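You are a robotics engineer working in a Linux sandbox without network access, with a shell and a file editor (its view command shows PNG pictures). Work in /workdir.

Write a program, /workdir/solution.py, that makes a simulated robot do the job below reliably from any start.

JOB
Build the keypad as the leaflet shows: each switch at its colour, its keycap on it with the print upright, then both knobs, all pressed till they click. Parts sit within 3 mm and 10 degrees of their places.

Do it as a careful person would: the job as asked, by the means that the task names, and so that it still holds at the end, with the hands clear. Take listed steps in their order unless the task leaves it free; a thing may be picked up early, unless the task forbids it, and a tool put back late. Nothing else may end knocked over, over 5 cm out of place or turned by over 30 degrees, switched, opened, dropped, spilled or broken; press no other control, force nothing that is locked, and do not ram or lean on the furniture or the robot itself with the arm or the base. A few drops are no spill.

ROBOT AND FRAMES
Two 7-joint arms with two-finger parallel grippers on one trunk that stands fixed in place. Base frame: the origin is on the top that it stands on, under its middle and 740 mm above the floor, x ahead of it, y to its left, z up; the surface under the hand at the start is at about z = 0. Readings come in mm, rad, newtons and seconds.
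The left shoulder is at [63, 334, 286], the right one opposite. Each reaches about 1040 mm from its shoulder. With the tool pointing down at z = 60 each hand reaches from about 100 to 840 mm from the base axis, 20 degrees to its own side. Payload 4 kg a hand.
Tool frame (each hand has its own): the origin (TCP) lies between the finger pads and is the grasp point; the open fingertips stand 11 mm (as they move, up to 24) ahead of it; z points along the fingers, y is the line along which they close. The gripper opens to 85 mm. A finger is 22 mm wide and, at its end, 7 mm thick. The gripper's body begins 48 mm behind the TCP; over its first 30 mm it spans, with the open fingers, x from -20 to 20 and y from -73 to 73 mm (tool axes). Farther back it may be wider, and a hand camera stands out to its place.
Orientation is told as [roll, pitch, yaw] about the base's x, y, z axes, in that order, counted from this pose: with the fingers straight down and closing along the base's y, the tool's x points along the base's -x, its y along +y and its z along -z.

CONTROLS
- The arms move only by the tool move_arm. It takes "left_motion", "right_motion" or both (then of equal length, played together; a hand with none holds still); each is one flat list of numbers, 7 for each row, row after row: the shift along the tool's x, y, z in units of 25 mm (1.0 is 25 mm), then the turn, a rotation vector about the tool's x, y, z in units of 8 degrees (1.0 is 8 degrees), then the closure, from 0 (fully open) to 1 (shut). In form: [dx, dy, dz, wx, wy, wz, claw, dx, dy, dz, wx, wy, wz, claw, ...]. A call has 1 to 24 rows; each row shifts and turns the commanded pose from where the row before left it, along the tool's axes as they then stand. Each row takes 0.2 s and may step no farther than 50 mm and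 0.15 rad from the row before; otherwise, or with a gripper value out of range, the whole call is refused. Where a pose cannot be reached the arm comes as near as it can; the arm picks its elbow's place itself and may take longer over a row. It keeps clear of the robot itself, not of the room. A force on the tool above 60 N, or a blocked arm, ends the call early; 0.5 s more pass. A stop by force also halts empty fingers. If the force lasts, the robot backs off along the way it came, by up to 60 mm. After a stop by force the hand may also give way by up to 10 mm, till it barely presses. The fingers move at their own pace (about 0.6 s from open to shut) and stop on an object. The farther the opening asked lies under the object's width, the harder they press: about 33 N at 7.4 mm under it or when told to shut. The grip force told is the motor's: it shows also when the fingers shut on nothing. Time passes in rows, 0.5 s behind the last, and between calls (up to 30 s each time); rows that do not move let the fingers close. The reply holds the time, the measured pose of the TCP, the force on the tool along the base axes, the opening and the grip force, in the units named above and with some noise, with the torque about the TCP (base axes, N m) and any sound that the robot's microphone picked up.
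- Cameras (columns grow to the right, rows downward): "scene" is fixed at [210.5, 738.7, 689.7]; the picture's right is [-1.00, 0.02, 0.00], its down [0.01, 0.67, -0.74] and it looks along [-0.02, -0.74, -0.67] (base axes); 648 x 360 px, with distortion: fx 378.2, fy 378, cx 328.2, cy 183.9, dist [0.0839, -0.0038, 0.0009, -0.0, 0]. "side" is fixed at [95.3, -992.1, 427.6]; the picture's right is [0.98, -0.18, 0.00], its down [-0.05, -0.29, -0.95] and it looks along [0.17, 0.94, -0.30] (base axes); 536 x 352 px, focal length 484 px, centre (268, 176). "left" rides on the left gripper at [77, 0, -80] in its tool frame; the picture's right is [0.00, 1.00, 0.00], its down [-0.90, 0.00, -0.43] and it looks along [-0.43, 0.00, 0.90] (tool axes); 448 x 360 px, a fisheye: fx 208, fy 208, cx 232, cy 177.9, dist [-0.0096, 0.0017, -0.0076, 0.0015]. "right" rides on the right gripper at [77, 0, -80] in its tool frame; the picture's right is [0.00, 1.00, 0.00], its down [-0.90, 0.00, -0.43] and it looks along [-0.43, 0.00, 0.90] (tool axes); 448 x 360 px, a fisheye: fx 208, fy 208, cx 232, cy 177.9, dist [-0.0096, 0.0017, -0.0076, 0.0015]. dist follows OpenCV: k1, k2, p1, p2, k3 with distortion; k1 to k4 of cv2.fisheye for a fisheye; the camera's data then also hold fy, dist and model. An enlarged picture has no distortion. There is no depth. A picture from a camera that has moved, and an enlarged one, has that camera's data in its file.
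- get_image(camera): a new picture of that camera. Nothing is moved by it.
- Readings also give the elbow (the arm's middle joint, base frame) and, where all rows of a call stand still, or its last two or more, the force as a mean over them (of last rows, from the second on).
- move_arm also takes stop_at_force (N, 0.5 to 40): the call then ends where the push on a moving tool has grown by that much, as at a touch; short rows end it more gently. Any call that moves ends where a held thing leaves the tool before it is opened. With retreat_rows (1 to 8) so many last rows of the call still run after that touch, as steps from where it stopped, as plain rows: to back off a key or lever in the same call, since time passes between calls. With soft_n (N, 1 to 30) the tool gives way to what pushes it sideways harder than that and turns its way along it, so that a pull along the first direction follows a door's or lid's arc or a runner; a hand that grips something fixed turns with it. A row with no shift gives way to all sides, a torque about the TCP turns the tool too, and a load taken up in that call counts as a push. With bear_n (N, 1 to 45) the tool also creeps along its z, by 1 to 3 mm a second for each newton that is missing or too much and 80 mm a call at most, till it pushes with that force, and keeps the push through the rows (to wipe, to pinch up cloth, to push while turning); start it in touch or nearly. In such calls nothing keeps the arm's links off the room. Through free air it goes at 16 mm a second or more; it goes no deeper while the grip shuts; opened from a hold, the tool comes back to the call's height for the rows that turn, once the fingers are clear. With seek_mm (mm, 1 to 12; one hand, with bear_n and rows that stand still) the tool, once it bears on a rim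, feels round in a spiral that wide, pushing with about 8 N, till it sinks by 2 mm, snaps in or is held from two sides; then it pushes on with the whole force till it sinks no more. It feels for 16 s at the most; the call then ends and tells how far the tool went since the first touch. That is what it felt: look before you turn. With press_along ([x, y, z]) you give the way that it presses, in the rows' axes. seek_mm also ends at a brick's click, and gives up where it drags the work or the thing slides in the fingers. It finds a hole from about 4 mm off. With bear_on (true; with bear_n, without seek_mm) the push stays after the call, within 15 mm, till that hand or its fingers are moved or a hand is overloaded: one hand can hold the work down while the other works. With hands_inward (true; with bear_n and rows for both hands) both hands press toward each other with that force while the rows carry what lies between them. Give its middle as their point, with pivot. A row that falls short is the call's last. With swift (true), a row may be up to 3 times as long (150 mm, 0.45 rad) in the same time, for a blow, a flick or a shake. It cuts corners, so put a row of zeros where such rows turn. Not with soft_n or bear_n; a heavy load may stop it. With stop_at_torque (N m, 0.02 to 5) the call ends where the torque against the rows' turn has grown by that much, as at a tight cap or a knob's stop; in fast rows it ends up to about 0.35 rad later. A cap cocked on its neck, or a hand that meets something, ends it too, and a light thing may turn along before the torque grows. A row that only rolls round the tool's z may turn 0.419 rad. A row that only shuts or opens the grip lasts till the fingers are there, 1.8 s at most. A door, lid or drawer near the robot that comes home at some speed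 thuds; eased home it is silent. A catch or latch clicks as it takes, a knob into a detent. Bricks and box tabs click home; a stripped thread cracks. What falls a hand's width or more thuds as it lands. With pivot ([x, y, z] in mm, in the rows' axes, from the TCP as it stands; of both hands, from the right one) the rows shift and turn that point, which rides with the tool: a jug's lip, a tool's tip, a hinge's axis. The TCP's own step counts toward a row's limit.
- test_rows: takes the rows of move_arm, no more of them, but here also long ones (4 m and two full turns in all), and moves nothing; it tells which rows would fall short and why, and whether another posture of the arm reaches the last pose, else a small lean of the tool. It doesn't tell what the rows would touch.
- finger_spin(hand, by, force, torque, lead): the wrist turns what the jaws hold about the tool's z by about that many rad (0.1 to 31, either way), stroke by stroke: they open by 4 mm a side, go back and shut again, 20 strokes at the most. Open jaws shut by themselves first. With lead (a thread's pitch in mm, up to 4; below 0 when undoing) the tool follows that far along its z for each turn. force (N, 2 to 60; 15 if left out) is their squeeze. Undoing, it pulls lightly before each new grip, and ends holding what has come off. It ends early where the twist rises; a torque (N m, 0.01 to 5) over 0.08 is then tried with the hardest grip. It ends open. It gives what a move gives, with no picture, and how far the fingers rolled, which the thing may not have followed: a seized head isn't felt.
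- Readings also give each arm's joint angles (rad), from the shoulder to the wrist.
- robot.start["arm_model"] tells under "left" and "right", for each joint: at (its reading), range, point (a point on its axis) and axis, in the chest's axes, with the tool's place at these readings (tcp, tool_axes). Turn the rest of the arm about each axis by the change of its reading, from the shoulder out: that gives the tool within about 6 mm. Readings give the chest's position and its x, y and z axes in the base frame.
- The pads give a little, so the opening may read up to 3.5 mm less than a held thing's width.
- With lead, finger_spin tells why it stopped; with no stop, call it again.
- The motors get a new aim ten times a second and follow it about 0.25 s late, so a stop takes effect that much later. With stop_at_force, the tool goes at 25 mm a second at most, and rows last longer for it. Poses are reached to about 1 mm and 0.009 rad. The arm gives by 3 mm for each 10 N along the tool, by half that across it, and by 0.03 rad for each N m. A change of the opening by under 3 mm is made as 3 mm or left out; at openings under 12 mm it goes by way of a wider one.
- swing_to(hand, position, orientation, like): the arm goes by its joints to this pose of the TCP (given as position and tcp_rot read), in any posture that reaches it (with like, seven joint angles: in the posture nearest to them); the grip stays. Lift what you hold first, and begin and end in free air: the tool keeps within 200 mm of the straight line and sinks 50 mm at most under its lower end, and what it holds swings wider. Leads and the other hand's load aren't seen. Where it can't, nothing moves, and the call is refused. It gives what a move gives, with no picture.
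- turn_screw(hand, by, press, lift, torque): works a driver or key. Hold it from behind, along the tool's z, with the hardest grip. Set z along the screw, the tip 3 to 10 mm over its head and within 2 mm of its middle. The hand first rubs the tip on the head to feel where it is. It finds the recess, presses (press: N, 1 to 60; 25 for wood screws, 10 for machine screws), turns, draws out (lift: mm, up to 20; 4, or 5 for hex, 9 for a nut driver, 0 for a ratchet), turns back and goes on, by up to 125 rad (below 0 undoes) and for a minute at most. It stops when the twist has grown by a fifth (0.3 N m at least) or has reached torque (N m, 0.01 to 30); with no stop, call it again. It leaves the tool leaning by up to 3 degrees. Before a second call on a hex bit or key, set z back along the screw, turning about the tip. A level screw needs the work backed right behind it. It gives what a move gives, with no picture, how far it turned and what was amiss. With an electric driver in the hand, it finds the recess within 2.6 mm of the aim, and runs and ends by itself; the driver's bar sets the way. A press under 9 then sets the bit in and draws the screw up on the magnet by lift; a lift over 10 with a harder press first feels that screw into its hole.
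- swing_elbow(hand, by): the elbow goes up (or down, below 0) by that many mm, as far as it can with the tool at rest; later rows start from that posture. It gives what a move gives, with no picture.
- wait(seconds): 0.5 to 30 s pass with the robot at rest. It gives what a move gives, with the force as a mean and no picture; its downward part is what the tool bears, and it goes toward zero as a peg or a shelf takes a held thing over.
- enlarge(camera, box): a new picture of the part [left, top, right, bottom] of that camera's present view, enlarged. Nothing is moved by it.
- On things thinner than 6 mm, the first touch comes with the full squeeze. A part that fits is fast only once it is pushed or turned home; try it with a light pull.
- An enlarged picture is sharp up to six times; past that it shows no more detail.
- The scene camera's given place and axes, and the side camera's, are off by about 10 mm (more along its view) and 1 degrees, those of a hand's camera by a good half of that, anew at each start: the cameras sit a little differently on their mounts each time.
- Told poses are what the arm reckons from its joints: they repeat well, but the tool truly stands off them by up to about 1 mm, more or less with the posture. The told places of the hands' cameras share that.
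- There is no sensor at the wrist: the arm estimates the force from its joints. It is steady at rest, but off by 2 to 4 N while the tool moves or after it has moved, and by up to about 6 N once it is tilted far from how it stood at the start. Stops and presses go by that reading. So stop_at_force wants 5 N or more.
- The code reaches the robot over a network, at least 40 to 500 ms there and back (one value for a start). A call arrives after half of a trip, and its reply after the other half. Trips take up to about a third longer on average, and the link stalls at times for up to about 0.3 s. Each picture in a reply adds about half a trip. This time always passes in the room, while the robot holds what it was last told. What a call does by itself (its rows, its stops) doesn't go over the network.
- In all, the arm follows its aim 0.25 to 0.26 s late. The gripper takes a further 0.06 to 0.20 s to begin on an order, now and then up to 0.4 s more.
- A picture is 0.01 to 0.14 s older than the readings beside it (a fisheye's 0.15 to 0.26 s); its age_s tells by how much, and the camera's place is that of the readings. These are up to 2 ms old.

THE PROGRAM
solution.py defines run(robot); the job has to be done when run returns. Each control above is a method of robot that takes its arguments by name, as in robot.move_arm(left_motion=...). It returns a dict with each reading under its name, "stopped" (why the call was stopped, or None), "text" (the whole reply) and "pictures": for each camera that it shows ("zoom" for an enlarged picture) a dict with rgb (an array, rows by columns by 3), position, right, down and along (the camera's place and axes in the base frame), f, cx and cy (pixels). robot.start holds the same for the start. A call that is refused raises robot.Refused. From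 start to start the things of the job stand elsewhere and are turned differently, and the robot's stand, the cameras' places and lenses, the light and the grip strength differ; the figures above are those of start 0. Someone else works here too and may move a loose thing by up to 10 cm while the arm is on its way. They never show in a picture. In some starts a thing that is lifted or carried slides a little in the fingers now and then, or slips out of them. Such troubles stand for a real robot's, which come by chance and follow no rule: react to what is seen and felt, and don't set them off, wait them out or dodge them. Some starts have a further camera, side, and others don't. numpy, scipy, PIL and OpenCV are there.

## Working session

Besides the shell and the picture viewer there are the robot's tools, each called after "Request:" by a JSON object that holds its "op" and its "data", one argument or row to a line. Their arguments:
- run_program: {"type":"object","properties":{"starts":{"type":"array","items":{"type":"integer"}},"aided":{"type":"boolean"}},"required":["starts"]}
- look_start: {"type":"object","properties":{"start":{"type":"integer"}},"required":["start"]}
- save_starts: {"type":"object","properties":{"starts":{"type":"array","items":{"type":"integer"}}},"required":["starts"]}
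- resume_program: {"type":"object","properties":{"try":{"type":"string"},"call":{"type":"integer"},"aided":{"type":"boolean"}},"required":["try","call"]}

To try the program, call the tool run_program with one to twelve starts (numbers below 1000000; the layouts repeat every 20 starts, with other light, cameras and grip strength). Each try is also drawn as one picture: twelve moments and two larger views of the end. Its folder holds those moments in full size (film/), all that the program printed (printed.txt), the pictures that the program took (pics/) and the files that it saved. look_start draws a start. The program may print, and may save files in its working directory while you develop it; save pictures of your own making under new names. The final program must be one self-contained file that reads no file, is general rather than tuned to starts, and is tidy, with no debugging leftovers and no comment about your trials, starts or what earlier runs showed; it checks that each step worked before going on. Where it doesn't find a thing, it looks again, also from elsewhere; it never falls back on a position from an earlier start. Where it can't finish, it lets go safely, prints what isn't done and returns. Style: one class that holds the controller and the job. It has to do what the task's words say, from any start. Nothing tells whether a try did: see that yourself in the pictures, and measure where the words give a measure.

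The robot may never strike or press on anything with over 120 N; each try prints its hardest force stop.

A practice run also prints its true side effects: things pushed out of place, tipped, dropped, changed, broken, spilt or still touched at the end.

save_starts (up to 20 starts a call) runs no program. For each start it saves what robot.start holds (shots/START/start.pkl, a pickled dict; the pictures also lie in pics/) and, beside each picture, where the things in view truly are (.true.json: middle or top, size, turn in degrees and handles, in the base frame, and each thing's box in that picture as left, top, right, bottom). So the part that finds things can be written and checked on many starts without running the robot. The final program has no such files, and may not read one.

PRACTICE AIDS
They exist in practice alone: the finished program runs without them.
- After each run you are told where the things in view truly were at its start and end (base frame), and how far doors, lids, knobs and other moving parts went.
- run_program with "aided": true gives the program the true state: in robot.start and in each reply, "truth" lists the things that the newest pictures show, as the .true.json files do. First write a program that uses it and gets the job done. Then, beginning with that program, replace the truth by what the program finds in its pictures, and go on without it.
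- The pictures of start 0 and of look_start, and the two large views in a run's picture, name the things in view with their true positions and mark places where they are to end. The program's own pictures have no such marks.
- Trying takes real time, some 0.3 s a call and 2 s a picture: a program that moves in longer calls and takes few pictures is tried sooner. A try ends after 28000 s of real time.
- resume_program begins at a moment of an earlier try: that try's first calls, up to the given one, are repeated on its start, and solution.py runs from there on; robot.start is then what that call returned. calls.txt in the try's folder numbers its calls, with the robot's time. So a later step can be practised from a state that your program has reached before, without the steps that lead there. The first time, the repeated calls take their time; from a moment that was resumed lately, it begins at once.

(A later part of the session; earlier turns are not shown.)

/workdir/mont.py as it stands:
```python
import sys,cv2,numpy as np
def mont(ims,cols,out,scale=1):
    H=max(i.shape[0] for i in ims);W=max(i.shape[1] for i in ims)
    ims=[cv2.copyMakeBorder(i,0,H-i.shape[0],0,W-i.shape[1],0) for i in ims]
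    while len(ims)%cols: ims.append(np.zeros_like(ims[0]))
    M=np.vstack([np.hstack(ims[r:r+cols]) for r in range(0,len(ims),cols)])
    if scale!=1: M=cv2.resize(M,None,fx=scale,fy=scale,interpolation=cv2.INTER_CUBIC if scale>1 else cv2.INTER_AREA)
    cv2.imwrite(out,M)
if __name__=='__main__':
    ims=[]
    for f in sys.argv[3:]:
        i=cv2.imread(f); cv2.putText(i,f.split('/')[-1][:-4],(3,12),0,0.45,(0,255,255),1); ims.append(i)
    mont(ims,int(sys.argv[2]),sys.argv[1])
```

```bash
cd /workdir && cat src/h_job.py dev.py final.py sm.py mk.sh
```

```text
    # Planning

    def seat(self, step, spin, held):
        """The tool's pose that has a held part on its seat."""
        return self.case @ shift(*step.at, step.kind.seat) @ pose(about("z", spin)) @ inv(held)

    def landings(self, arm, part, held, tilt, step):
        """Tool poses that set a held part down on bare table, the best for taking it up again first."""
        obstacles = self.obstacles(but=part)
        space = np.min([-depth_in(body, self.clearings + 10 * UP) for body in obstacles], axis=0)
        fitters = [other for other in self.arms if step is None or self.ease(other, apply(self.case, (*step.at, 55))) < 12]
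        costs = [min(self.ease(other, place + 30 * UP) for other in fitters or self.arms)
                 + self.ease(arm, place + 30 * UP) + 60 / room + norm(place - part.place) / 500 if room > 22 else np.inf
                 for place, room in zip(self.clearings, space)]
        places = []
        for cost, place in sorted(zip(costs, self.clearings), key=lambda item: item[0]):
            if cost < np.inf and len(places) < 6 and all(norm(place - other) > 40 for _, other in places):
                places.append((cost, place))
        tools = [(cost, set_down(part.kind, held, place, yaw, tilt)) for cost, place in places for yaw in range(0, 360, 30)]
        tools = [(cost + strain(arm.shoulder, tool), tool) for cost, tool in tools]
        return (tool for cost, tool in sorted(tools, key=lambda item: item[0])
                if cost < np.inf and has_room(tool, GAPE, 15, UP, obstacles))

    def ease(self, arm, point):
        return strain(arm.shoulder, tool_at(point, heading(point - arm.shoulder)))

    def plans(self, part, step, obstacles):
        """Ways to take a part and put it in, or else to set it down more handily; the best first."""
        options = []
        for hold, arm in product(list(holds(part.kind, part.frame)), self.arms):
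            cost = hold.cost + strain(arm.shoulder, hold.tool) + 1.5 * arm.parked
            cost += 12 * sum(twist(hold.tool, tool) < 25 and gap(hold.tool, tool) < 20 for tool in part.tried)
            if cost < np.inf:
                for spin in hold.spins if step else ():
                    goal = self.seat(step, spin, hold.held)
                    options.append((cost + strain(arm.shoulder, goal) + twist(hold.tool, goal) / 200, arm, hold, spin, None))
                options += [(cost + 10 + rest / 8 + (tilt / 35) ** 2, arm, hold, None, tilt)
                            for tilt, rest in resting_tilts(part.kind, hold.held)]
        around = self.obstacles(but=part)
        for cost, arm, hold, spin, tilt in sorted(options, key=lambda option: option[0]):
            if cost < np.inf and hold.free is None:
                hold.free = has_room(hold.tool, hold.opening, 15, -hold.tool[:3, 2], obstacles)
            if cost < np.inf and hold.free:
                if tilt is None:
                    goals = [self.seat(step, spin, hold.held)]
                    goals = [goal for goal in goals if has_room(goal, 24, 15, UP, around)]
                else:
                    goals = islice(self.landings(arm, part, hold.held, tilt, step), 2)
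                yield from (Record(arm=arm, part=part, hold=hold, held=hold.held, spin=spin, tilt=tilt, goal=goal)
                            for goal in goals)

    def rehearse(self, plan):
        """Whether the arm can go through a plan from where it is. Notes the roll at which the part is to be taken."""
        arm, tool = plan.arm, plan.hold.tool
        self.make_way(arm)
        self.set_grip(arm, min(arm.opening, GAPE))
        before, lifted, over = tool @ shift(z=-22), shift(z=30) @ tool, shift(z=40) @ plan.goal
        for there, roll in islice(self.routes(arm, arm.aim, self.roll(arm), before), 3):
            if self.in_reach(arm, there + [tool]):
                return any(self.in_reach(arm, there + [tool, lifted] + onward + [shift(z=-8) @ plan.goal])
                           for onward, _ in islice(self.routes(arm, lifted, roll, over, plan), 3))
        return False

    def choose(self, part, step, nudging=False):
        """The best plan for a part that the arm can go through. If nudging, the fingers may brush other loose parts."""
        obstacles = self.obstacles(but=part)[:-len(self.parts) + 1 or None] if nudging else self.obstacles(but=part)
        refused = []
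        for plan in self.plans(part, step, obstacles + [support(part.kind, part.frame)]):
            if not any(other.arm is plan.arm and twist(other.hold.tool, plan.hold.tool) < 8
                       and twist(other.goal, plan.goal) < 8 and gap(other.goal, plan.goal) < 20 for other in refused):
                if self.rehearse(plan):
                    return plan
                refused.append(plan)
                if len(refused) > 24:
                    break
        return None

    # Handling

    def feel(self, arm, goal, force=7, step=2.0):
        """Moves slowly to a pose, or till something is in the way. Tells how far from the pose the tool ended."""
        self.play(arm, subdivide(arm.aim, [goal], step) + [goal], stop_at_force=force)
        return gap(self.tool(arm), goal)

    def rise(self, arm, height):
        return self.follow(arm, [shift(z=height) @ arm.aim])

    def let_go(self, arm):
        """Opens the fingers a little and draws them back."""
        arm.load, arm.aim = None, self.tool(arm)
        self.set_grip(arm, round(self.width(arm) + 9))
        self.follow(arm, [arm.aim @ shift(z=-14), shift(z=12) @ arm.aim @ shift(z=-14)])

    def has_load(self, arm):
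        """Whether the hand still holds its part. If not, the part is to be looked for under the hand."""
        if arm.load and abs(self.width(arm) - arm.load.width) > 5:
            part = arm.load.part
            part.place, part.frame = apply(self.tool(arm), (0, 0, TIP)) * [1, 1, 0] + 12 * UP, None
            arm.load = None
            self.set_grip(arm, GAPE)
        return arm.load is not None

    def take(self, plan):
        """Has a last look at a part from two sides, grips it and lifts it."""
        arm, part, kind = plan.arm, plan.part, plan.part.kind
        tool, views = plan.hold.tool, []
        before, obstacles = tool @ shift(z=-22), self.obstacles()
        self.set_grip(arm, plan.hold.opening)
        for aside in ((-70, 0, -45), (-40, 50, -45), (-40, -50, -45), (0, 0, -60)):
            glance = before @ shift(*aside)
            if not views and self.can_see_from(glance, part.place, obstacles) and self.travel(arm, glance, [before, tool]):
                views.append(self.look(arm, part.place, 50))
        if not self.travel(arm, before, [tool]):
            part.tried.append(tool)
            return False
        views.append(self.look(arm, part.place, 45))
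        views = [view for view in views if in_sight(part.place, view.eye, ROBOT_BODY)]
        frame, sureness = best_fit(fit_part(views, part.colour, kind, guess, 4) for guess in [part.frame] + best_shifts(
            views, kind.model, part.frame, grid(*[span(3, 0.6)] * 3), 0.5))
        if sureness < 0.6 or fit_part(views[-1:], part.colour, kind, frame, 1)[1] < 0.55:
            part.tried.append(tool)
            return False
        settled = frame @ inv(part.frame) @ tool @ plan.held
        tool = frame @ inv(part.frame) @ tool
        self.follow(arm, [tool @ shift(z=-15)])
        if self.feel(arm, tool) > 2.5:
            part.tried.append(tool)
            self.follow(arm, [tool @ shift(z=-25)])
            return False
        self.set_grip(arm, 0)
        if not 11.5 < self.width(arm) < 23:
            part.tried.append(tool)
            self.set_grip(arm, plan.hold.opening)
            self.follow(arm, [tool @ shift(z=-25)])
            return False
        held = plan.held.copy()
        held[[0, 2], 3] += (apply(inv(self.tool(arm)) @ settled, (0, 0, kind.waist)) - apply(held, (0, 0, kind.waist)))[[0, 2]]
        arm.load = Record(part=part, held=held, width=self.width(arm))
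        self.sources.append((kind, part.place))
        if plan.tilt is None:
            arm.load.seen = self.seen_in_hand(arm)
        self.rise(arm, 30)
        return self.has_load(arm)

    def seen_in_hand(self, arm):
        """Where a held part seems to be in the hand, if it can only slide along the fingers."""
        kind, tool = arm.load.part.kind, self.tool(arm)
        frame = tool @ arm.load.held
        views = [self.look(arm, apply(frame, (0, 0, kind.waist)), 45)]
        guesses = [frame] + best_shifts(views, kind.model, frame, span(9, 0.3)[:, None] * frame[:3, 2], 0.3, 2)
        frame, share = best_fit(fit_pose(views, kind.model, guess, (0.8, 0.5, 0.3), (0.03, 0.3, 3, 1, 1, 1))
                                for guess in guesses)
        return inv(tool) @ frame, share

    def put_down(self, arm, step, tilt=None, goal=None):
        """Stands the held part on bare table."""
        part, held = arm.load.part, arm.load.held
        if tilt is None:
            tilt, _ = min(resting_tilts(part.kind, held), key=lambda item: item[1])
        for tool in islice(self.landings(arm, part, held, tilt, step), 12):
            if goal is not None:
                tool, goal = goal, None
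            there = self.travel(arm, shift(z=40) @ tool, [tool]) and self.follow(arm, [shift(z=20) @ tool])
            if not self.has_load(arm):
                return
            if there:
                if self.feel(arm, shift(z=-0.8) @ tool) < 9:
                    break
                self.rise(arm, 25)
                self.clearings = self.clearings[norm(self.clearings - apply(tool @ held, (0, 0, 0)), axis=1) > 25]
        part.place, part.frame, part.tried = apply(self.tool(arm) @ held, (0, 0, part.kind.waist)), None, []
        self.let_go(arm)

    def track_case(self, arm, step, size):
        """Finds the case again from where the hand is, near where it was last seen."""
        target = np.array([*step.at, PLATE])
        view = self.look(arm, apply(self.case, (target + [0, 0, PLATE]) / 2 if size > 130 else target), size)
        case, share = fit_case([view], self.seated, self.case)
        if share > 0.55:
            self.case = case
        return share > 0.55

    def search_case(self, arm):
        """Looks round from higher up for a case that has been moved."""
        views = []
        for height in (130, 100):
            self.travel(arm, shift(z=height) @ arm.aim)
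            views += self.look_around(arm)
            case, share = find_case(views, self.seated)
            if share > 0.5:
                self.case = case
                return True
        return False

    def hover(self, arm, step, spin):
        """Brings the held part just over its seat, with the case freshly measured."""
        for _ in range(3):
            seat = self.seat(step, spin, arm.load.held)
            if not (has_room(seat, 24, 15, UP, self.obstacles(but=arm.load.part))
                    and self.travel(arm, shift(z=40) @ seat, [shift(z=-8) @ seat]) and self.has_load(arm)):
                return False
            if self.track_case(arm, step, 170):
                self.follow(arm, [shift(z=step.kind.hover + 5) @ self.seat(step, spin, arm.load.held)])
                if not self.has_load(arm) or self.track_case(arm, step, 110):
                    return self.has_load(arm)
            if not (self.search_case(arm) and self.has_load(arm)):
                return False
        return False

    def press(self, arm, bottom):
        """Pushes down on a part that is to end with the tool at a pose, harder each time, till it clicks."""
        for force, pace in ((25, 1.0), (40, 1.0), (40, 2.5)):
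            if not self.clicked:
                self.feel(arm, shift(z=-force * 0.3 - 5) @ bottom, force, pace)
        if not self.state["stopped"]:
            self.follow(arm, [shift(z=self.tool(arm)[2, 3] - arm.aim[2, 3]) @ arm.aim])

    def insert(self, arm, step, spin):
        """Puts the held part on its seat and presses it home. Tells whether it was left there."""
        kind, load = step.kind, arm.load
        for offset in ((0, 0), (0, 0), (0.9, 0), (-0.9, 0), (0, 0.9), (0, -0.9), (1.8, 0), (-1.8, 0)):
            if not self.hover(arm, step, spin):
                return False
            (first, clear), (now, still) = load.seen, self.seen_in_hand(arm)
            if gap(first, now) > 0.8 or still < 0.6 * clear:
                return False
            seat = self.seat(step, spin, load.held) @ shift(*offset)
            self.clicked = False
            self.follow(arm, [shift(z=kind.hover) @ seat])
            self.feel(arm, shift(z=-2.5) @ seat, 7, 1.0)
            if not self.has_load(arm):
                return False
            if self.tool(arm)[2, 3] - seat[2, 3] < kind.loose:
                self.press(arm, seat)
                self.let_go(arm)
                return True
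            self.rise(arm, 12)
        return False

    def is_in(self, arm, step):
        """Whether a step's part shows on its seat."""
        frame = self.case @ shift(*step.at, step.kind.seat)
        view = self.look(arm, apply(frame, (0, 0, step.kind.waist)), 50)
        return overlap(view, step.colour, step.kind, frame) > 0.55

    def press_with_tips(self, arm, step, spin):
        """Presses a part that sits loose on its seat with the shut fingertips."""
        self.set_grip(arm, 0)
        top = self.seat(step, spin, pose(DOWN, (0, 0, TIP + step.kind.model.corners[:, 2].max())))
        self.follow(arm, [shift(z=8) @ top])
        self.press(arm, top)
        self.rise(arm, 25)
        self.set_grip(arm, GAPE)

    # The job

    def plan_for(self, part, step):
        """A plan for a part, or for a neighbour that is in its way."""
        for other in self.neighbours(part, 48):
            if other.frame is None and any(other is known for known in self.parts):
                self.inspect(other)
        plan = self.choose(part, step)
        for other in self.neighbours(part, 48):
            plan = plan or other.frame is not None and self.choose(other, None)
        return plan or self.choose(part, step, nudging=True)

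    def fit(self, step):
        """Gets one part onto the case. Tells whether it clicked home."""
        for _ in range(12):
            part = self.find(step)
            plan = part and self.plan_for(part, step)
            if not plan:
                return False
            arm = plan.arm
            if not self.take(plan):
                continue
            if plan.tilt is not None:
                self.put_down(arm, step if plan.part is part else None, plan.tilt, plan.goal)
            elif self.insert(arm, step, plan.spin):
                if not self.clicked and self.is_in(arm, step):
                    self.press_with_tips(arm, step, plan.spin)
                if self.is_in(arm, step):
                    self.forget(part)
                    self.seated += ((step.kind.name, step.at),)
                    return self.clicked
                part.place, part.frame = apply(self.case, (*step.at, 30)), None
            elif self.has_load(arm):
                self.put_down(arm, step)
        return False

    def build(self):
        """Does the whole job. Returns the steps that are not done."""
        self.calibrate()
        if not any(self.survey(stations) for stations in (STATIONS, OTHER_STATIONS)):
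            return STEPS
        undone = []
        for step in STEPS:
            if any(other.at == step.at for other in undone) or not self.fit(step):
                undone.append(step)
        for arm in self.arms:
            self.park(arm)
        return undone
import pickle,time,functools,traceback,os
def p6(T): return np.r_[T[:3,3],np.degrees(Rotation.from_matrix(T[:3,:3]).as_rotvec())].round(1)
def run(robot):
    np.set_printoptions(suppress=True,linewidth=200,precision=1)
    log=open('log.txt','w',buffering=1); S=Record(calls=0,depth=0,pics=0,last=robot.start,t0=time.time())
    def say(*a): print('%4d'%S.calls,' '*S.depth,*a,file=log)
    class R:
        Refused=robot.Refused; start=robot.start
        def __getattr__(s,n):
            def f(**a):
                S.calls+=1
                try: r=getattr(robot,n)(**a)
                except robot.Refused as e: say('REFUSED',n,e); raise
                if n=='test_rows':
                    if 'short' in r['text']: say('~',r['text'][:150])
                    return r
                S.last=r
                if n=='move_arm':
                    h='left' if 'left_motion' in a else 'right'
                    ex=[l[:130] for l in r['text'].split('\n') if not l.startswith(('left_','right_','chest','time','truth','left j','right j'))]
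                    if ex or 'stop_at_force' in a: say('>',h,r[h+'_position'],'F',r[h+'_force'],'w',r[h+'_grip_width'],a.get('stop_at_force',''),[e[:22] if 'as much as' in e or 'changed by' in e else e for e in ex])
                return r
            return f
    def short(x):
        if isinstance(x,np.ndarray): return str(p6(x)) if x.shape==(4,4) else str(x.round(1)) if x.size<7 else '[..]'
        if isinstance(x,Record):
            d=vars(x)
            if 'side' in d: return x.side
            if 'at' in d: return f'{x.colour}-{x.kind.name}'
            if 'belief' in d: return f"{x.colour}@{x.place.round()}"+(f" {x.kind.name} T{angle(x.frame[:3,2],UP):.0f}" if x.frame is not None else '')
            if 'hold' in d: return f"PLAN {x.arm.side} {x.part.colour} lean{angle(x.hold.tool[:3,2],-UP):.0f} yaw{heading(x.hold.tool[:3,0]):.0f} open{x.hold.opening} cost{x.hold.cost:.1f} held{p6(x.held)} spin{x.spin} tilt{x.tilt and round(x.tilt)} goal{x.goal[:3,3].round()}"
            if 'name' in d: return x.name
            return 'rec'
        if isinstance(x,(tuple,list)): return '('+' '.join(map(short,x[:4]))+')'
        return '%.2f'%x if isinstance(x,float) else str(x)
    k=KeypadBuilder(R())
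    def wrap_(n,pre):
        f=getattr(k,n)
        def g(*a,**kw):
            if pre: say(n,*map(short,a)); S.depth+=1
            r=f(*a,**kw)
            if pre: S.depth-=1
            if not pre or r is not None: say('=',n,*([] if pre else map(short,a)),'->',short(r))
            return r
        setattr(k,n,g)
    for n in ('fit','survey','take','insert','put_down','search_case','press_with_tips'): wrap_(n,True)
    for n in ('inspect','choose','seen_in_hand','is_in','feel'): wrap_(n,False)
    G=globals()
    def wrapf(n,fmt):
        f=G[n]
        def g(*a,**kw):
            r=f(*a,**kw); say('.',n,fmt(r,a)); return r
        G[n]=g
    wrapf('find_mount',lambda r,a:(p6(inv(MOUNT)@r[0]),round(r[1],2)))
    wrapf('identify',lambda r,a:short(r)); wrapf('print_upright',lambda r,a:round(r[1],2))
    wrapf('fit_case',lambda r,a:short(r))
    pic=k.picture; keep=[]
    def picture(arm,c,h):
        v=pic(arm,c,h); S.pics+=1
        keep.append(dict(call=S.calls,jpg=cv2.imencode('.jpg',v.rgb,[1,97])[1],f=v.f,cx=v.centre[0],cy=v.centre[1],tool=k.tool(arm),opening=k.width(arm),side=arm.side,mount=arm.mount,white=arm.white,truth=S.last.get('truth'),case=k.case,seated=k.seated,held=arm.load and arm.load.held))
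        return v
    k.picture=picture
    try:
        un=k.build(); print('undone',[short(s) for s in un],'calls',S.calls,'real',round(time.time()-S.t0))
    except Exception:
        traceback.print_exc(); say(traceback.format_exc())
    pickle.dump(keep,open('views.pkl','wb'))
def run(robot):
    for step in KeypadBuilder(robot).build():
        print(f"Not done: the {step.colour} {step.kind.name} is not clicked home.")
import sys,re,glob
# one line per step: counts of sub-steps and anything unusual
for d in sys.argv[1:]:
    L=open(d+'/log.txt').read().split('\n'); out=[]; cur=None; steps=[]
    for l in L:
        b=l[5:].strip()
        if b.startswith('fit '): cur=dict(name=b[4:],start=l[:4].strip(),ev=''); steps.append(cur)
        if cur is None: continue
        e=''
        if b.startswith('= inspect'): e='i' if b.endswith('True') else 'I!'
        elif b.startswith('= choose') and b.endswith('None'): e='C!'
        elif b.startswith('take '): e=b.split()[2][0].upper()+('' if 'lean0 ' in b else re.search(r'lean(\d+)',b)[1])
        elif b.startswith('= take') and b.endswith('False'): e='T!'
        elif b.startswith('put_down'): e='P'
        elif b.startswith('survey'): e='S!'
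        elif b.startswith('search_case'): e='SC!'
        elif b.startswith('press_with'): e='tips!'
        elif b.startswith('= insert') and b.endswith('False'): e='IN!'
        elif b.startswith('= is_in') and b.endswith('False'): e='ISIN!'
        elif b.startswith('= fit') and b.endswith('False'): e='FAIL!'
        elif b.startswith('= feel') and ' 7 1.00 ' in b: e='d%.1f'%(float(b.split()[-1])-2.5)
        elif b.startswith('>'):
            m=re.search(r" (\S*) \[('|\")",b)
            if 'snap' in b: e='*'+(m[1] if m else '')
            rest=[x for x in re.findall(r"""['"]([a-z][^'"]*)""",b) if not x.startswith(('heard: snap','stopped in row','left j','right j','s z of')) or len(x)>24 and x.startswith('stopped')]
            if rest: e+='{'+rest[0][:70]+'}'
        elif b.startswith(('REFUSED','Traceback')): e=b[:80]
        if e: cur['ev']+=' '+e
    print('==',d,'short',sum('~' in l[:12] for l in L),open(d+'/printed.txt').read().strip()[-200:])
    plain=[s for s in steps if re.fullmatch(r'( i)+ [LR] d\S+ \*\d+',s['ev'])]
    print('   plain:',' '.join(''.join(s['ev'].split()[-3:]).replace('*25','') for s in plain))
    for s in steps:
        if s not in plain: print('  ',s['start'],s['name'],s['ev'])
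#!/bin/bash
cd /workdir; for f in src/*.py "$@"; do :; done
python - "$@" <<'P'
import sys,glob
fs=['src/head.py']+sorted(f for f in glob.glob('src/*.py') if 'head' not in f)+sys.argv[1:]
out=''
for f in fs:
    t=open(f).read().strip('\n')
    out+=('' if not out else '\n\n' if t.startswith('    ') else '\n\n\n')+t
open('solution.py','w').write(out+'\n')
P
```

```bash
cd /workdir && cat src/c_fit.py src/d_see.py
```

```text
def project(view, points):
    """Pixels and depths of base-frame points."""
    local = apply(inv(view.camera), points)
    depth = np.maximum(local[..., 2], 1e-3)
    return local[..., :2] / depth[..., None] * view.f + view.centre, depth


def sight(view, pixels):
    pixels = (np.asarray(pixels, float) - view.centre) / view.f
    return unit(np.concatenate([pixels, np.ones_like(pixels[..., :1])], -1) @ view.camera[:3, :3].T)


def at_height(eye, rays, z):
    return eye + rays * (z - eye[2]) / rays[..., 2:]


def sample(image, pixels):
    pixels = np.asarray(pixels, np.float32)
    return cv2.remap(image, pixels[..., 0], pixels[..., 1], cv2.INTER_LINEAR, borderMode=cv2.BORDER_REPLICATE)


def visible_marks(view, model, frame, screens=()):
    """The model's edge points that show in a view, with their pixels and the directions across their edges."""
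    marks = model.marks
    eye = apply(inv(frame), view.camera[:3, 3])
    towards = unit(eye - marks[:, 0])
    first, second = (towards * marks[:, 2]).sum(1), (towards * marks[:, 3]).sum(1)
    bend = (marks[:, 2] * marks[:, 3]).sum(1)
    marks = marks[(np.maximum(first, second) > 0.03) & ((first * second < 0) | (bend < 0.6) | (bend > 0.9999))]
    for body in model.solids:
        marks = marks[~hidden(marks[:, 0], eye, body.planes)]
    for planes in [*view.screens, *screens]:
        marks = marks[~hidden(marks[:, 0], eye, planes @ frame, slack=-0.5)]
    pixels, depth = project(view, apply(frame, marks[:, 0]))
    along = unit(project(view, apply(frame, marks[:, 0] + 0.1 * marks[:, 1]))[0] - pixels)
    inside = (depth > 20) & (pixels > 4).all(1) & (pixels < np.array(view.light.shape[1::-1]) - 5).all(1)
    return marks[inside, 0], pixels[inside], along[inside, ::-1] * [1, -1], depth[inside]


def find_edges(view, pixels, across, reach):
    """How far across each point the picture's edge lies (pixels), and how strong it is."""
    steps = np.arange(-np.ceil(reach) - 1.25, np.ceil(reach) + 1.3, 0.5)
    line = pixels[:, None] + steps[:, None] * across[:, None]
    along = across[:, None, ::-1] * [1.5, -1.5]
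    profile = sum(sample(view.light, line + k * along) for k in (-1, 0, 1)) / 3
    slope = norm(profile[:, 3:] - profile[:, :-3], axis=2)
    steps = (steps[3:] + steps[:-3]) / 2
    peaks = (slope[:, 1:-1] >= slope[:, 2:]) & (slope[:, 1:-1] >= slope[:, :-2])
    best = (np.sqrt(slope[:, 1:-1]) * peaks * np.exp(-0.5 * (steps[1:-1] / reach) ** 2)).argmax(1) + 1
    rows = np.arange(len(pixels))
    before, peak, after = (slope[rows, best + k] for k in (-1, 0, 1))
    fraction = np.clip(0.5 * (before - after) / np.minimum(before - 2 * peak + after, -1e-6), -1, 1)
    strength = peak * peaks[rows, best - 1] / (profile.mean((1, 2)) + 0.08)
    return steps[best] + 0.5 * fraction, strength


def fit_pose(views, model, frame, reaches, spread=(3, 3, 3, 15, 15, 15), screens=()):
    """Moves a model till its edges lie on the pictures' edges.

    reaches are the search widths in mm, round by round; spread is the doubt about the first guess in mm and
    degrees along the model's axes. Returns the pose and the share of the model's edges that were found.
    """
    guess, share = frame, 0.0
    doubt = np.r_[spread[:3], np.radians(spread[3:])]
    for reach in reaches:
        found = []
        for view in views:
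            points, pixels, across, depth = visible_marks(view, model, frame, screens)
            if len(points) > 5:
                grain = np.median(depth) / view.f
                offset, strength = find_edges(view, pixels, across, max(reach / grain, 1.5))
                weight = np.clip(strength / 0.15, 0, 1) ** 2
                found.append((view, points, across, (pixels * across).sum(1) + offset, weight, grain))
        if not found:
            return frame, 0.0
        for _ in range(3):
            change = inv(guess) @ frame
            normal = np.diag(doubt ** -2)
            pull = -np.r_[change[:3, 3], Rotation.from_matrix(change[:3, :3]).as_rotvec()] / doubt ** 2
            agree = []
            for view, points, across, line, weight, grain in found:
                relative = inv(view.camera) @ frame
                local = apply(relative, points)
                flat = local[:, :2] / local[:, 2:]
                miss = (((flat * view.f + view.centre) * across).sum(1) - line) * grain
                rate = np.c_[across, -(across * flat).sum(1)] * (view.f * grain / local[:, 2:]) @ relative[:3, :3]
                rate = np.c_[rate, np.cross(points, rate)]
                noise = 0.08 + 0.4 * grain
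                trust = weight / (1 + (miss / max(noise, reach / 4)) ** 2) / (2 * noise) ** 2
                normal += rate.T @ (rate * trust[:, None])
                pull -= rate.T @ (trust * miss)
                agree.append(np.sqrt(weight) * np.exp(-0.5 * (miss / (1.5 * noise)) ** 2))
            step = np.linalg.solve(normal, pull)
            frame = frame @ pose(turn(step[3:]), step[:3])
        share = float(np.concatenate(agree).mean())
    return frame, share


def grid(*axes):
    return np.stack(np.meshgrid(*axes, indexing="ij"), -1).reshape(-1, len(axes)).astype(float)


def span(reach, step):
    return np.arange(-reach, reach + step / 2, step)


def best_shifts(views, model, frame, shifts, blur, count=1, screens=()):
    """The shifts of a model that lay most of its edges on the pictures' edges, well apart and best first."""
    score = np.zeros(len(shifts))
    for view in views:
        points, _, across, depth = visible_marks(view, model, frame, screens)
        if len(points) > 5:
            some = slice(None, None, 1 + len(points) // 120)
            width = max(blur * view.f / np.median(depth), 0.8)
            soft = cv2.GaussianBlur(view.light, (0, 0), width)
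            pixels = project(view, apply(frame, points[some]) + shifts[:, None])[0]
            ahead, behind = (sample(soft, pixels + way * width * across[some]) for way in (1, -1))
            score += np.minimum(norm(ahead - behind, axis=2) / (ahead + behind + 0.1).mean(2), 0.25).sum(1)
    found = []
    for _ in range(count):
        found.append(shift(*shifts[score.argmax()]) @ frame)
        score[norm(shifts - shifts[score.argmax()], axis=1) < 4 * blur] = -1
    return found


def best_fit(fits):
    return max(fits, key=lambda fit: fit[1])


def find_mount(views):
    """The true place of a hand camera on its tool, from pictures of the open finger pads."""
    views = [Record(**{**vars(view), "camera": MOUNT, "screens": ()}) for view in views]
    pads = shape(pad_solids(WIDE + 0.1))
    shifts = grid(span(18, 1.5), span(18, 1.5), span(33, 1.5)) @ MOUNT[:3, :3].T

    def fit(guess):
        return fit_pose(views, pads, guess, (1.5, 1, 0.7, 0.5, 0.4, 0.3), (5, 5, 5, 0.8, 0.8, 0.8))

    frame, _ = best_fit(map(fit, best_shifts(views, pads, np.eye(4), shifts, 0.7, 6)))
    frame, share = best_fit(fit(shift(*(frame[:3, 3] + step))) for step in np.vstack([np.eye(3), -np.eye(3), UP * 0]))
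    return inv(frame) @ MOUNT, share
def new_view(picture, tool, opening, arm):
    """A picture with its camera's place and with what of the hand stands in its way."""
    light = cv2.GaussianBlur((picture["rgb"].astype(np.float32) / 255) ** 1.6, (0, 0), 0.7)
    fingers = pad_solids(opening) + link_solids(opening) + HAND_BODY[:1]
    view = Record(rgb=picture["rgb"], light=light, f=picture["f"], centre=np.array([picture["cx"], picture["cy"]]),
                  camera=tool @ arm.mount, screens=planes_at(tool, fingers), arm=arm, tones=None)
    view.eye = view.camera[:3, 3]
    view.open = cv2.erode(1 - paint(view, tool, fingers), np.ones((5, 5), np.uint8), borderValue=0)
    return view


def fill(mask, pixels, value=1):
    corners = np.clip(pixels * 16, -2e5, 2e5).round().astype(np.int32)
    return cv2.fillConvexPoly(mask, cv2.convexHull(corners), value, shift=4)


def paint(view, frame, solids):
    """The mask of the pixels that some solids cover."""
    mask = np.zeros(view.rgb.shape[:2], np.uint8)
    for body in solids:
        pixels, depth = project(view, apply(frame, body.corners))
        if (depth > 5).any():
            fill(mask, pixels)
    return mask


def shows(view, points):
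    """Which points lie in the picture and not behind the hand."""
    pixels, depth = project(view, points)
    cells = np.clip(pixels, 0, np.array(view.open.shape[::-1]) - 1).astype(int)
    return (depth > 20) & (view.open[cells[..., 1], cells[..., 0]] > 0)


def table_colour(views):
    """The colour in which one camera sees the bare table in front of the robot."""
    points = grid(np.arange(120, 400, 7), span(200, 7), [0])
    return np.median(np.vstack([sample(view.rgb, project(view, points)[0][:, None])[shows(view, points), 0]
                                for view in views]), axis=0)


def balanced(view):
    return cv2.GaussianBlur(view.rgb.astype(np.float32), (0, 0), 0.8) / np.float32(view.arm.white)


def tones(view):
    """For each of the parts' colours, the mask of its pixels."""
    if view.tones is None:
        hue, saturation, value = cv2.split(cv2.cvtColor(balanced(view), cv2.COLOR_RGB2HSV))
        view.tones = {colour: (abs(wrap(hue - middle)) < width) & (saturation > least) & (value > 0.2)
                      for colour, (middle, width, least) in HUES.items()}
        view.tones["black"] = (value < 0.53) & ~np.any(list(view.tones.values()), axis=0)
        view.tones = {colour: mask.astype(np.uint8) & view.open for colour, mask in view.tones.items()}
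    return view.tones


def blobs(view, colour, known=()):
    """The patches of a colour that could be a part on the table, apart from some known bodies of that colour."""
    mask = cv2.medianBlur(tones(view)[colour] & (1 - paint(view, np.eye(4), known)), 3)
    least = 120 if colour == "black" else 18
    middle = at_height(view.eye, sight(view, [224, 224]), 10)
    bridge = 2 * int(np.clip(1.2 * view.f / norm(middle - view.eye), 1, 12)) + 1
    mask = cv2.morphologyEx(mask, cv2.MORPH_CLOSE, cv2.getStructuringElement(cv2.MORPH_ELLIPSE, (bridge, bridge)))
    border = 1 - cv2.erode(view.open, np.ones((5, 5), np.uint8), borderValue=0)
    found = []
    for outline in cv2.findContours(mask, cv2.RETR_EXTERNAL, cv2.CHAIN_APPROX_NONE)[0]:
        hull = cv2.convexHull(outline)[:, 0].astype(float)
        moments = cv2.moments(np.float32(hull))
        if moments["m00"] < 6:
            continue
        ray = sight(view, [moments["m10"] / moments["m00"], moments["m01"] / moments["m00"]])
        if ray[2] > -0.3:
            continue
        place = at_height(view.eye, ray, 12)
        rays = sight(view, hull)
        rim = view.eye + rays * (norm(place - view.eye) / (rays @ ray))[:, None]
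        area = norm(np.cross(rim - place, np.roll(rim, 1, 0) - place).sum(0)) / 2
        if least < area < 750 and norm(rim - place, axis=1).max() < 22:
            found.append(Record(view=view, colour=colour, hull=hull, ray=ray, place=place, area=area,
                                whole=not border[outline[:, 0, 1], outline[:, 0, 0]].any()))
    return found


def meet(eyes, rays):
    """The point nearest to some sight lines, and how far the worst of them misses it."""
    across = np.eye(3) - rays[..., :, None] * rays[..., None, :]
    point = np.linalg.solve(across.sum(-3) + 1e-9 * np.eye(3), (across @ eyes[..., None]).sum(-3))[..., 0]
    return point, norm(np.cross(point[..., None, :] - eyes, rays), axis=-1).max(-1)


def in_sight(point, eye, obstacles):
    return not any(hidden(point[None], eye, body.planes)[0] for body in obstacles)


def find_spots(views, colour, known, obstacles):
    """The places where some views show a small thing of one colour, each with the share of them that do."""
    seen = [blob for view in views for blob in blobs(view, colour, known)
            if blob.whole and in_sight(blob.place, view.eye, obstacles)]
    spots = []
    while seen:
        places = np.array([blob.place for blob in seen])
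        close = norm(places[:, None] - places, axis=2) < 12
        members = close[close.sum(1).argmax()]
        place = places[members].mean(0)
        watchers = sum(shows(view, place + grid([-12, 12], [-12, 12], [0])).all() for view in views)
        spots.append(new_part(colour, place, min(members.sum() / max(watchers, 2), 1)))
        seen = [blob for blob, member in zip(seen, members) if not member]
    return spots


def stereo_points(views):
    """Points of textured things that two views from different places agree on."""
    finder, matcher = cv2.SIFT_create(400, contrastThreshold=0.03), cv2.BFMatcher()
    features = []
    for view in views:
        keys, codes = finder.detectAndCompute(cv2.cvtColor(view.rgb, cv2.COLOR_RGB2GRAY),
                                              cv2.erode(view.open, np.ones((15, 15), np.uint8)))
        if len(keys) > 3:
            features.append((view.eye, sight(view, [key.pt for key in keys]), codes))
    points = [np.zeros((0, 3))]
    for (eye, rays, codes), (other_eye, other_rays, other_codes) in combinations(features, 2):
        pairs = 60 < norm(eye - other_eye) < 330 and [
            (best.queryIdx, best.trainIdx) for best, second in matcher.knnMatch(codes, other_codes, 2)
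            if best.distance < 0.75 * second.distance]
        if pairs:
            first, second = np.array(pairs).T
            point, miss = meet(np.array([eye, other_eye]), np.stack([rays[first], other_rays[second]], 1))
            ahead = ((point - eye) * rays[first]).sum(1) > 60
            points.append(point[(miss < 1.2) & ahead & (angle(rays[first], other_rays[second]) > 7)])
    points = np.vstack(points)
    return points[np.unique((points / 3).round(), axis=0, return_index=True)[1]]
```

```bash
cd /workdir && cat src/f_find.py src/f_parts.py off.py
```

```text
def clusters(points, link):
    """The larger groups of points that hang together."""
    labels = fclusterdata(points, link, "distance") if len(points) > 1 else []
    return [points[labels == label] for label in set(labels) if (labels == label).sum() >= 20]


def leaning_sheet(points):
    """The corners of the sheet that most of some points lie on, the two on the table first."""
    trios = points[np.random.default_rng(0).integers(len(points), size=(300, 3))]
    normals = unit(np.cross(trios[:, 1] - trios[:, 0], trios[:, 2] - trios[:, 0]))
    flat = abs(((points - trios[:, :1]) * normals[:, None]).sum(2)) < 7
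    sheet = points[flat[(flat.sum(1) * (norm(normals[:, :2], axis=1) > 0.6)).argmax()]]
    middle = sheet.mean(0)
    normal = np.linalg.svd(sheet - middle)[2][2]
    level = unit(np.cross(UP, normal * np.sign(normal @ ([250, 0, 400] - middle))))
    slope = np.cross(normal, level)
    slope *= np.sign(slope[2])
    if len(sheet) < 0.4 * len(points) or slope[2] < 0.5:
        return None
    along, up = (sheet - middle) @ level, (sheet - middle) @ slope
    return middle + grid([-middle[2] / slope[2], up.max() + 25], [along.min() - 20, along.max() + 20]) @ [slope, level]


def find_obstacles(points, case):
    """Convex bodies round the leaflets and other things on the table, and the walls behind the leaflets."""
    points = points[(points[:, 2] > 28) & (points[:, 2] < 420) & (norm(points[:, :2] - case[:2, 3], axis=1) > 120)]
    points = points[cKDTree(points).query_ball_point(points, 32, return_length=True) > 3]
    sheets = [sheet for sheet in map(leaning_sheet, clusters(points[points[:, 2] > 70], 85)) if sheet is not None]
    bodies = [obstacle(solid(sheet, sheet * [1, 1, 0] - UP), margin=10) for sheet in sheets]
    for body in bodies:
        points = points[depth_in(body, points) < -40]
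    bodies += [obstacle(solid(group, group * [1, 1, 0] - UP), margin=10)
               for group in clusters(points[points[:, 2] < 120], 45)]
    backs = [unit(np.cross(UP, sheet[1] - sheet[0])) for sheet in sheets]
    return bodies, [np.r_[-back, sheet[0] @ back + 220] for back, sheet in zip(backs, sheets)]


def find_case(views, seated):
    """The case's pose, from the pattern of its colours and then from its edges, and how well the edges fit."""
    marks = {}
    for colour, at in HOLES.items():
        marks[colour] = ((*at, 33) if ("keycap", at) in seated else (*at, 27) if ("switch", at) in seated
                         else (*BARS[colour], PLATE))
    seen = [blob for view in views for colour in COLOURS for blob in blobs(view, colour)]
    if len(seen) < 4:
        return None, 0.0
    local = np.array([marks[blob.colour] for blob in seen])
    places = np.array([at_height(blob.view.eye, blob.ray, marks[blob.colour][2]) for blob in seen])
    colours = np.array([[blob.colour == colour for colour in COLOURS] for blob in seen])
    apart = norm(local[:, None] - local, axis=2)
    guesses = []
    for a, b in np.argwhere(np.triu((apart > 40) & (abs(apart - norm(places[:, None] - places, axis=2)) < 5))):
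        frame = pose(about("z", heading(places[b] - places[a]) - heading(local[b] - local[a])))
        frame[:2, 3] = (places[[a, b]] - apply(frame, local[[a, b]])).mean(0)[:2]
        agree = np.exp(-0.5 * (norm(apply(frame, local) - places, axis=1) / 3.5) ** 2)
        guesses.append((frame, np.sqrt(agree @ colours).sum()))
    if not guesses:
        return None, 0.0
    frame, _ = best_fit(guesses)
    middle = apply(frame, np.array(list(marks.values())))
    return fit_case(sorted(views, key=lambda view: -shows(view, middle).sum() * view.f / gap(view.camera, frame))[:3],
                    seated, frame)


def fit_case(views, seated, guess):
    """The case's pose near a guess, and the share of its edges that were found."""
    model = assembly(seated)
    shifts = grid(span(7, 0.7), span(7, 0.7), [0])
    guesses = [frame for degrees in (0, -3, 3)
               for frame in best_shifts(views, model, guess @ pose(about("z", degrees)), shifts, 0.7)]
    return best_fit(fit_pose(views, model, frame, (2, 1.3, 0.8, 0.5, 0.3), (2, 2, 1, 0.3, 0.3, 4)) for frame in guesses)


def case_patches(case, seated, colour):
    """Bodies round what has a part's colour on the case."""
    places = SHAFTS if colour == "black" else [HOLES[colour]]
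    bodies = [solid(square(11, 11, PLATE, at), square(10, 10, KINDS[name].seat + 17, at))
              for name, at in seated if at in places]
    flats = ([square(9, 9, PLATE, at) for at in HOLES.values()] if colour == "black"
             else [square(8.5, 3.7, PLATE, BARS[colour])])
    return [moved(body, case) for body in bodies + [solid(flat, flat - UP) for flat in flats]]


def bare_places(views, places, radius):
    """Which places show as bare table all round, in the views that see them."""
    ring = np.array([point for share in (0.2, 0.5, 0.75, 1) for point in circle(radius * share, 0, sides=16)])
    points = places[:, None] + ring
    bare, watchers = np.zeros(len(places)), np.zeros(len(places))
    for view in views:
        whole = shows(view, points).all(1)
        if whole.any():
            colours = sample(balanced(view), project(view, points[whole])[0])
            grey = colours.mean(2)
            plain = (np.ptp(colours, axis=2) < 0.12 * grey).all(1) & (grey.min(1) > 0.72 * grey.max(1))
            bare[whole] += plain & (grey.min(1) > 0.55)
            watchers += whole
    return (bare >= 2) & (bare > 0.6 * watchers)
def kinds_of(colour):
    return [KINDS["knob"]] if colour == "black" else [KINDS["switch"], KINDS["keycap"]]


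@lru_cache(maxsize=None)
def attitudes(name):
    """Orientations that cover all the ways in which a kind of part can lie."""
    found = []
    for tilt in range(0, 181, 9):
        for bearing in np.linspace(0, 360, max(1, round(40 * np.sin(np.radians(tilt)))), endpoint=False):
            found += [about("z", bearing) @ about("y", tilt) @ about("z", spin)
                      for spin in range(0, 1 if name == "knob" else 90, 9)]
    return np.array(found)


@lru_cache(maxsize=None)
def tinted_points(name):
    """Points on the coloured body of a part; and, for many directions, which of them show from there."""
    kind = KINDS[name]
    points = np.unique(np.vstack([shape(kind.tinted[:1], spacing=4).marks[:, 0].round(1),
                                  solid(*[body.corners for body in kind.tinted]).corners]), axis=0)
    directions = np.unique(attitudes(name)[:, :, 2].round(4), axis=0)
    showing = np.ones((len(directions), len(points)), bool)
    for (row, direction), body in product(enumerate(directions), kind.model.solids[len(kind.tinted):]):
        showing[row] &= ~hidden(points, direction * 170, body.planes)
    return points, cKDTree(directions), showing


def rough_poses(kind, seen, place):
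    """For each range of tilts, the pose of a part whose coloured outline is most like some blobs."""
    points, directions, showing = tinted_points(kind.name)
    rotations = attitudes(kind.name)
    across, spare = [], []
    for blob in seen:
        eye, way = blob.view.eye, unit(place - blob.view.eye)
        rays = sight(blob.view, blob.hull)
        rim = eye + rays * (norm(place - eye) / (rays @ way))[:, None] - place
        across.append(np.array(circle(1, 0, sides=20)) @ turn(swing(UP, way)).T)
        reach = np.float32(across[-1] @ rotations) @ np.float32(points.T)
        reach -= np.float32(99) * ~showing[directions.query(-way @ rotations)[1], None]
        spare.append((rim @ across[-1].T).max(0) - reach.max(2))
    across, spare = np.vstack(across), np.hstack(spare)
    shifts = spare @ np.linalg.pinv(across).T
    misfit = np.sqrt(0.1 + (spare - shifts @ across.T) ** 2).mean(1)
    bands = np.digitize(angle(rotations[:, :, 2], UP), (4, 22, 40, 65, 94, 120, 150))
    return [pose(rotations[best], place + shifts[best])
            for best in (np.where(bands == band, misfit, np.inf).argmin() for band in range(8))]


def filled(mask):
    outlines = cv2.findContours(mask, cv2.RETR_EXTERNAL, cv2.CHAIN_APPROX_SIMPLE)[0]
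    return cv2.drawContours(np.zeros_like(mask), outlines, -1, 1, -1)


def overlap(view, colour, kind, frame):
    """How well the pixels of a colour match the coloured body of a part at a pose, from 0 to 1."""
    expected = paint(view, frame, kind.tinted)
    if apply(inv(frame), view.eye)[2] < kind.waist:
        expected &= 1 - paint(view, frame, kind.model.solids[len(kind.tinted):])
    around = paint(view, frame @ shift(z=kind.waist) @ np.diag([1.3, 1.3, 1.3, 1]) @ shift(z=-kind.waist), [kind.hull])
    expected, found = filled(expected & view.open), filled(cv2.medianBlur(tones(view)[colour], 3) & around)
    return (expected & found).sum() / max((expected | found).sum(), 1)


def is_upright(frame):
    return angle(frame[:3, 2], UP) < 2.5


def fit_part(views, colour, kind, guess, sway=12):
    """A part's pose near a guess, and how well it explains the pictures, from 0 to 1. What stands upright stays so."""
    lean = 0.05 if is_upright(guess) else sway
    frame, share = fit_pose(views, kind.model, guess, (2, 1.3, 0.8, 0.5, 0.4, 0.3), (3, 3, 3, lean, lean, sway))
    return frame, np.sqrt(share * np.mean([overlap(view, colour, kind, frame) for view in views]))


def identify(colour, seen):
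    """What part some blobs from different sides show: its kind and pose, and how sure that is."""
    place, _ = meet(np.array([blob.view.eye for blob in seen]), np.array([blob.ray for blob in seen]))
    views = [blob.view for blob in seen]
    fits = [(kind, *fit_part(views, colour, kind, guess), is_upright(guess))
            for kind in kinds_of(colour) for guess in rough_poses(kind, seen, place)]
    fits = [(kind, *fit_part(views, colour, kind, frame), upright)
            for kind, frame, sureness, upright in sorted(fits, key=lambda fit: -fit[2] - 0.1 * fit[3])[:4]]
    return max(fits, key=lambda fit: fit[2] + 0.06 * fit[3])[:3]


def print_upright(views, frame):
    """A keycap's pose, turned so that its print reads along x; and how clearly the print's M shows that."""
    face = grid(-span(6.6, 0.2), span(6.6, 0.2), [9.3])[:, [1, 0, 2]].reshape(67, 67, 3)
    letter = np.zeros((41, 45), np.float32)
    cv2.polylines(letter, [np.array([(9, 35), (9, 5), (22, 33), (35, 5), (35, 35)])], False, 1, 6)
    letter = cv2.GaussianBlur(letter, (0, 0), 1.5)
    score = np.zeros(4)
    for view in views:
        if angle(view.eye - frame[:3, 3], frame[:3, 2]) < 65 and shows(view, apply(frame, face)).all():
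            top = sample(view.light, project(view, apply(frame, face))[0])
            ink = cv2.copyMakeBorder(norm(top - np.median(top, axis=(0, 1)), axis=2), *[6] * 4, cv2.BORDER_CONSTANT)
            score += [cv2.matchTemplate(np.rot90(ink, k)[15:64, 4:55].copy(), letter, cv2.TM_CCOEFF_NORMED).max()
                      for k in range(4)]
    ranked = np.sort(score)
    return frame @ pose(about("z", -90 * score.argmax())), ranked[3] - ranked[2]
# offline helpers on top of the real code
import pickle,glob,sys,os,time
for _f in ['/workdir/src/head.py']+sorted(f for f in glob.glob('/workdir/src/[a-f]_*.py')): exec(compile(open(_f).read(),_f,'exec'))
from mont import mont
from truth import truth
np.set_printoptions(suppress=True,linewidth=200,precision=2)
def p6(T): return np.r_[T[:3,3],np.degrees(Rotation.from_matrix(T[:3,:3]).as_rotvec())].round(2)
def draw(v,model,T,im=None,col=(0,255,0),screens=(),r=10):
    im=v.rgb[:,:,::-1].copy() if im is None else im
    for u in visible_marks(v,model,T,screens)[1]: cv2.circle(im,tuple((u*16).astype(int)),r,col,-1,cv2.LINE_AA,4)
    return im
def survey(s,verbose=False):
    d=pickle.load(open(f'/workdir/runs/009_start{s}/survey.pkl','rb')); arms={h:Record(side=h,mount=MOUNT,white=np.ones(3)) for h in SHOULDERS}
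    for h,a in arms.items():
        c=f'/workdir/v/mount{s}{h}.npy'
        if os.path.exists(c) and not verbose: a.mount=np.load(c); continue
        vs=[new_view(p,p['tool'],p['opening'],a) for p in d if p['tag']=='cal' and p['side']==h]
        t=time.time(); a.mount,sh=find_mount(vs); np.save(c,a.mount)
        if verbose: print(s,h,p6(inv(MOUNT)@a.mount),round(sh,2),[p6(inv(a.mount)@find_mount(vs[i:i+2])[0]) for i in (0,2)],round(time.time()-t,1))
    V=[new_view(p,p['tool'],p['opening'],arms[p['side']]) for p in d if p['tag']=='tile']
    if 'table_colour' in globals():
        for a in arms.values(): a.white=table_colour([v for v in V if v.arm is a])
    return V
SS=(0,1,2,3,5,6,9,12,13,17)
def mkview(p):
    a=Record(side=p['side'],mount=p['mount'],white=p['white']); v=new_view(p,p['tool'],p['opening'],a); v.truth=p.get('truth'); return v
def near(s):
    d=pickle.load(open(f'/workdir/runs/010_start{s}/near.pkl','rb'))
    for e in d: e['views']=[mkview(p) for p in e['views']]; e['s']=s
    return d
NS=(0,1,2,3,5,10,12,17)
def true_of(e):
    T=[t for t in truth(e['s']).values() if t['name'].startswith(e['colour']) and norm(np.array(t['centre'])-e['place'])<20]
    return T[0] if T else None
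```

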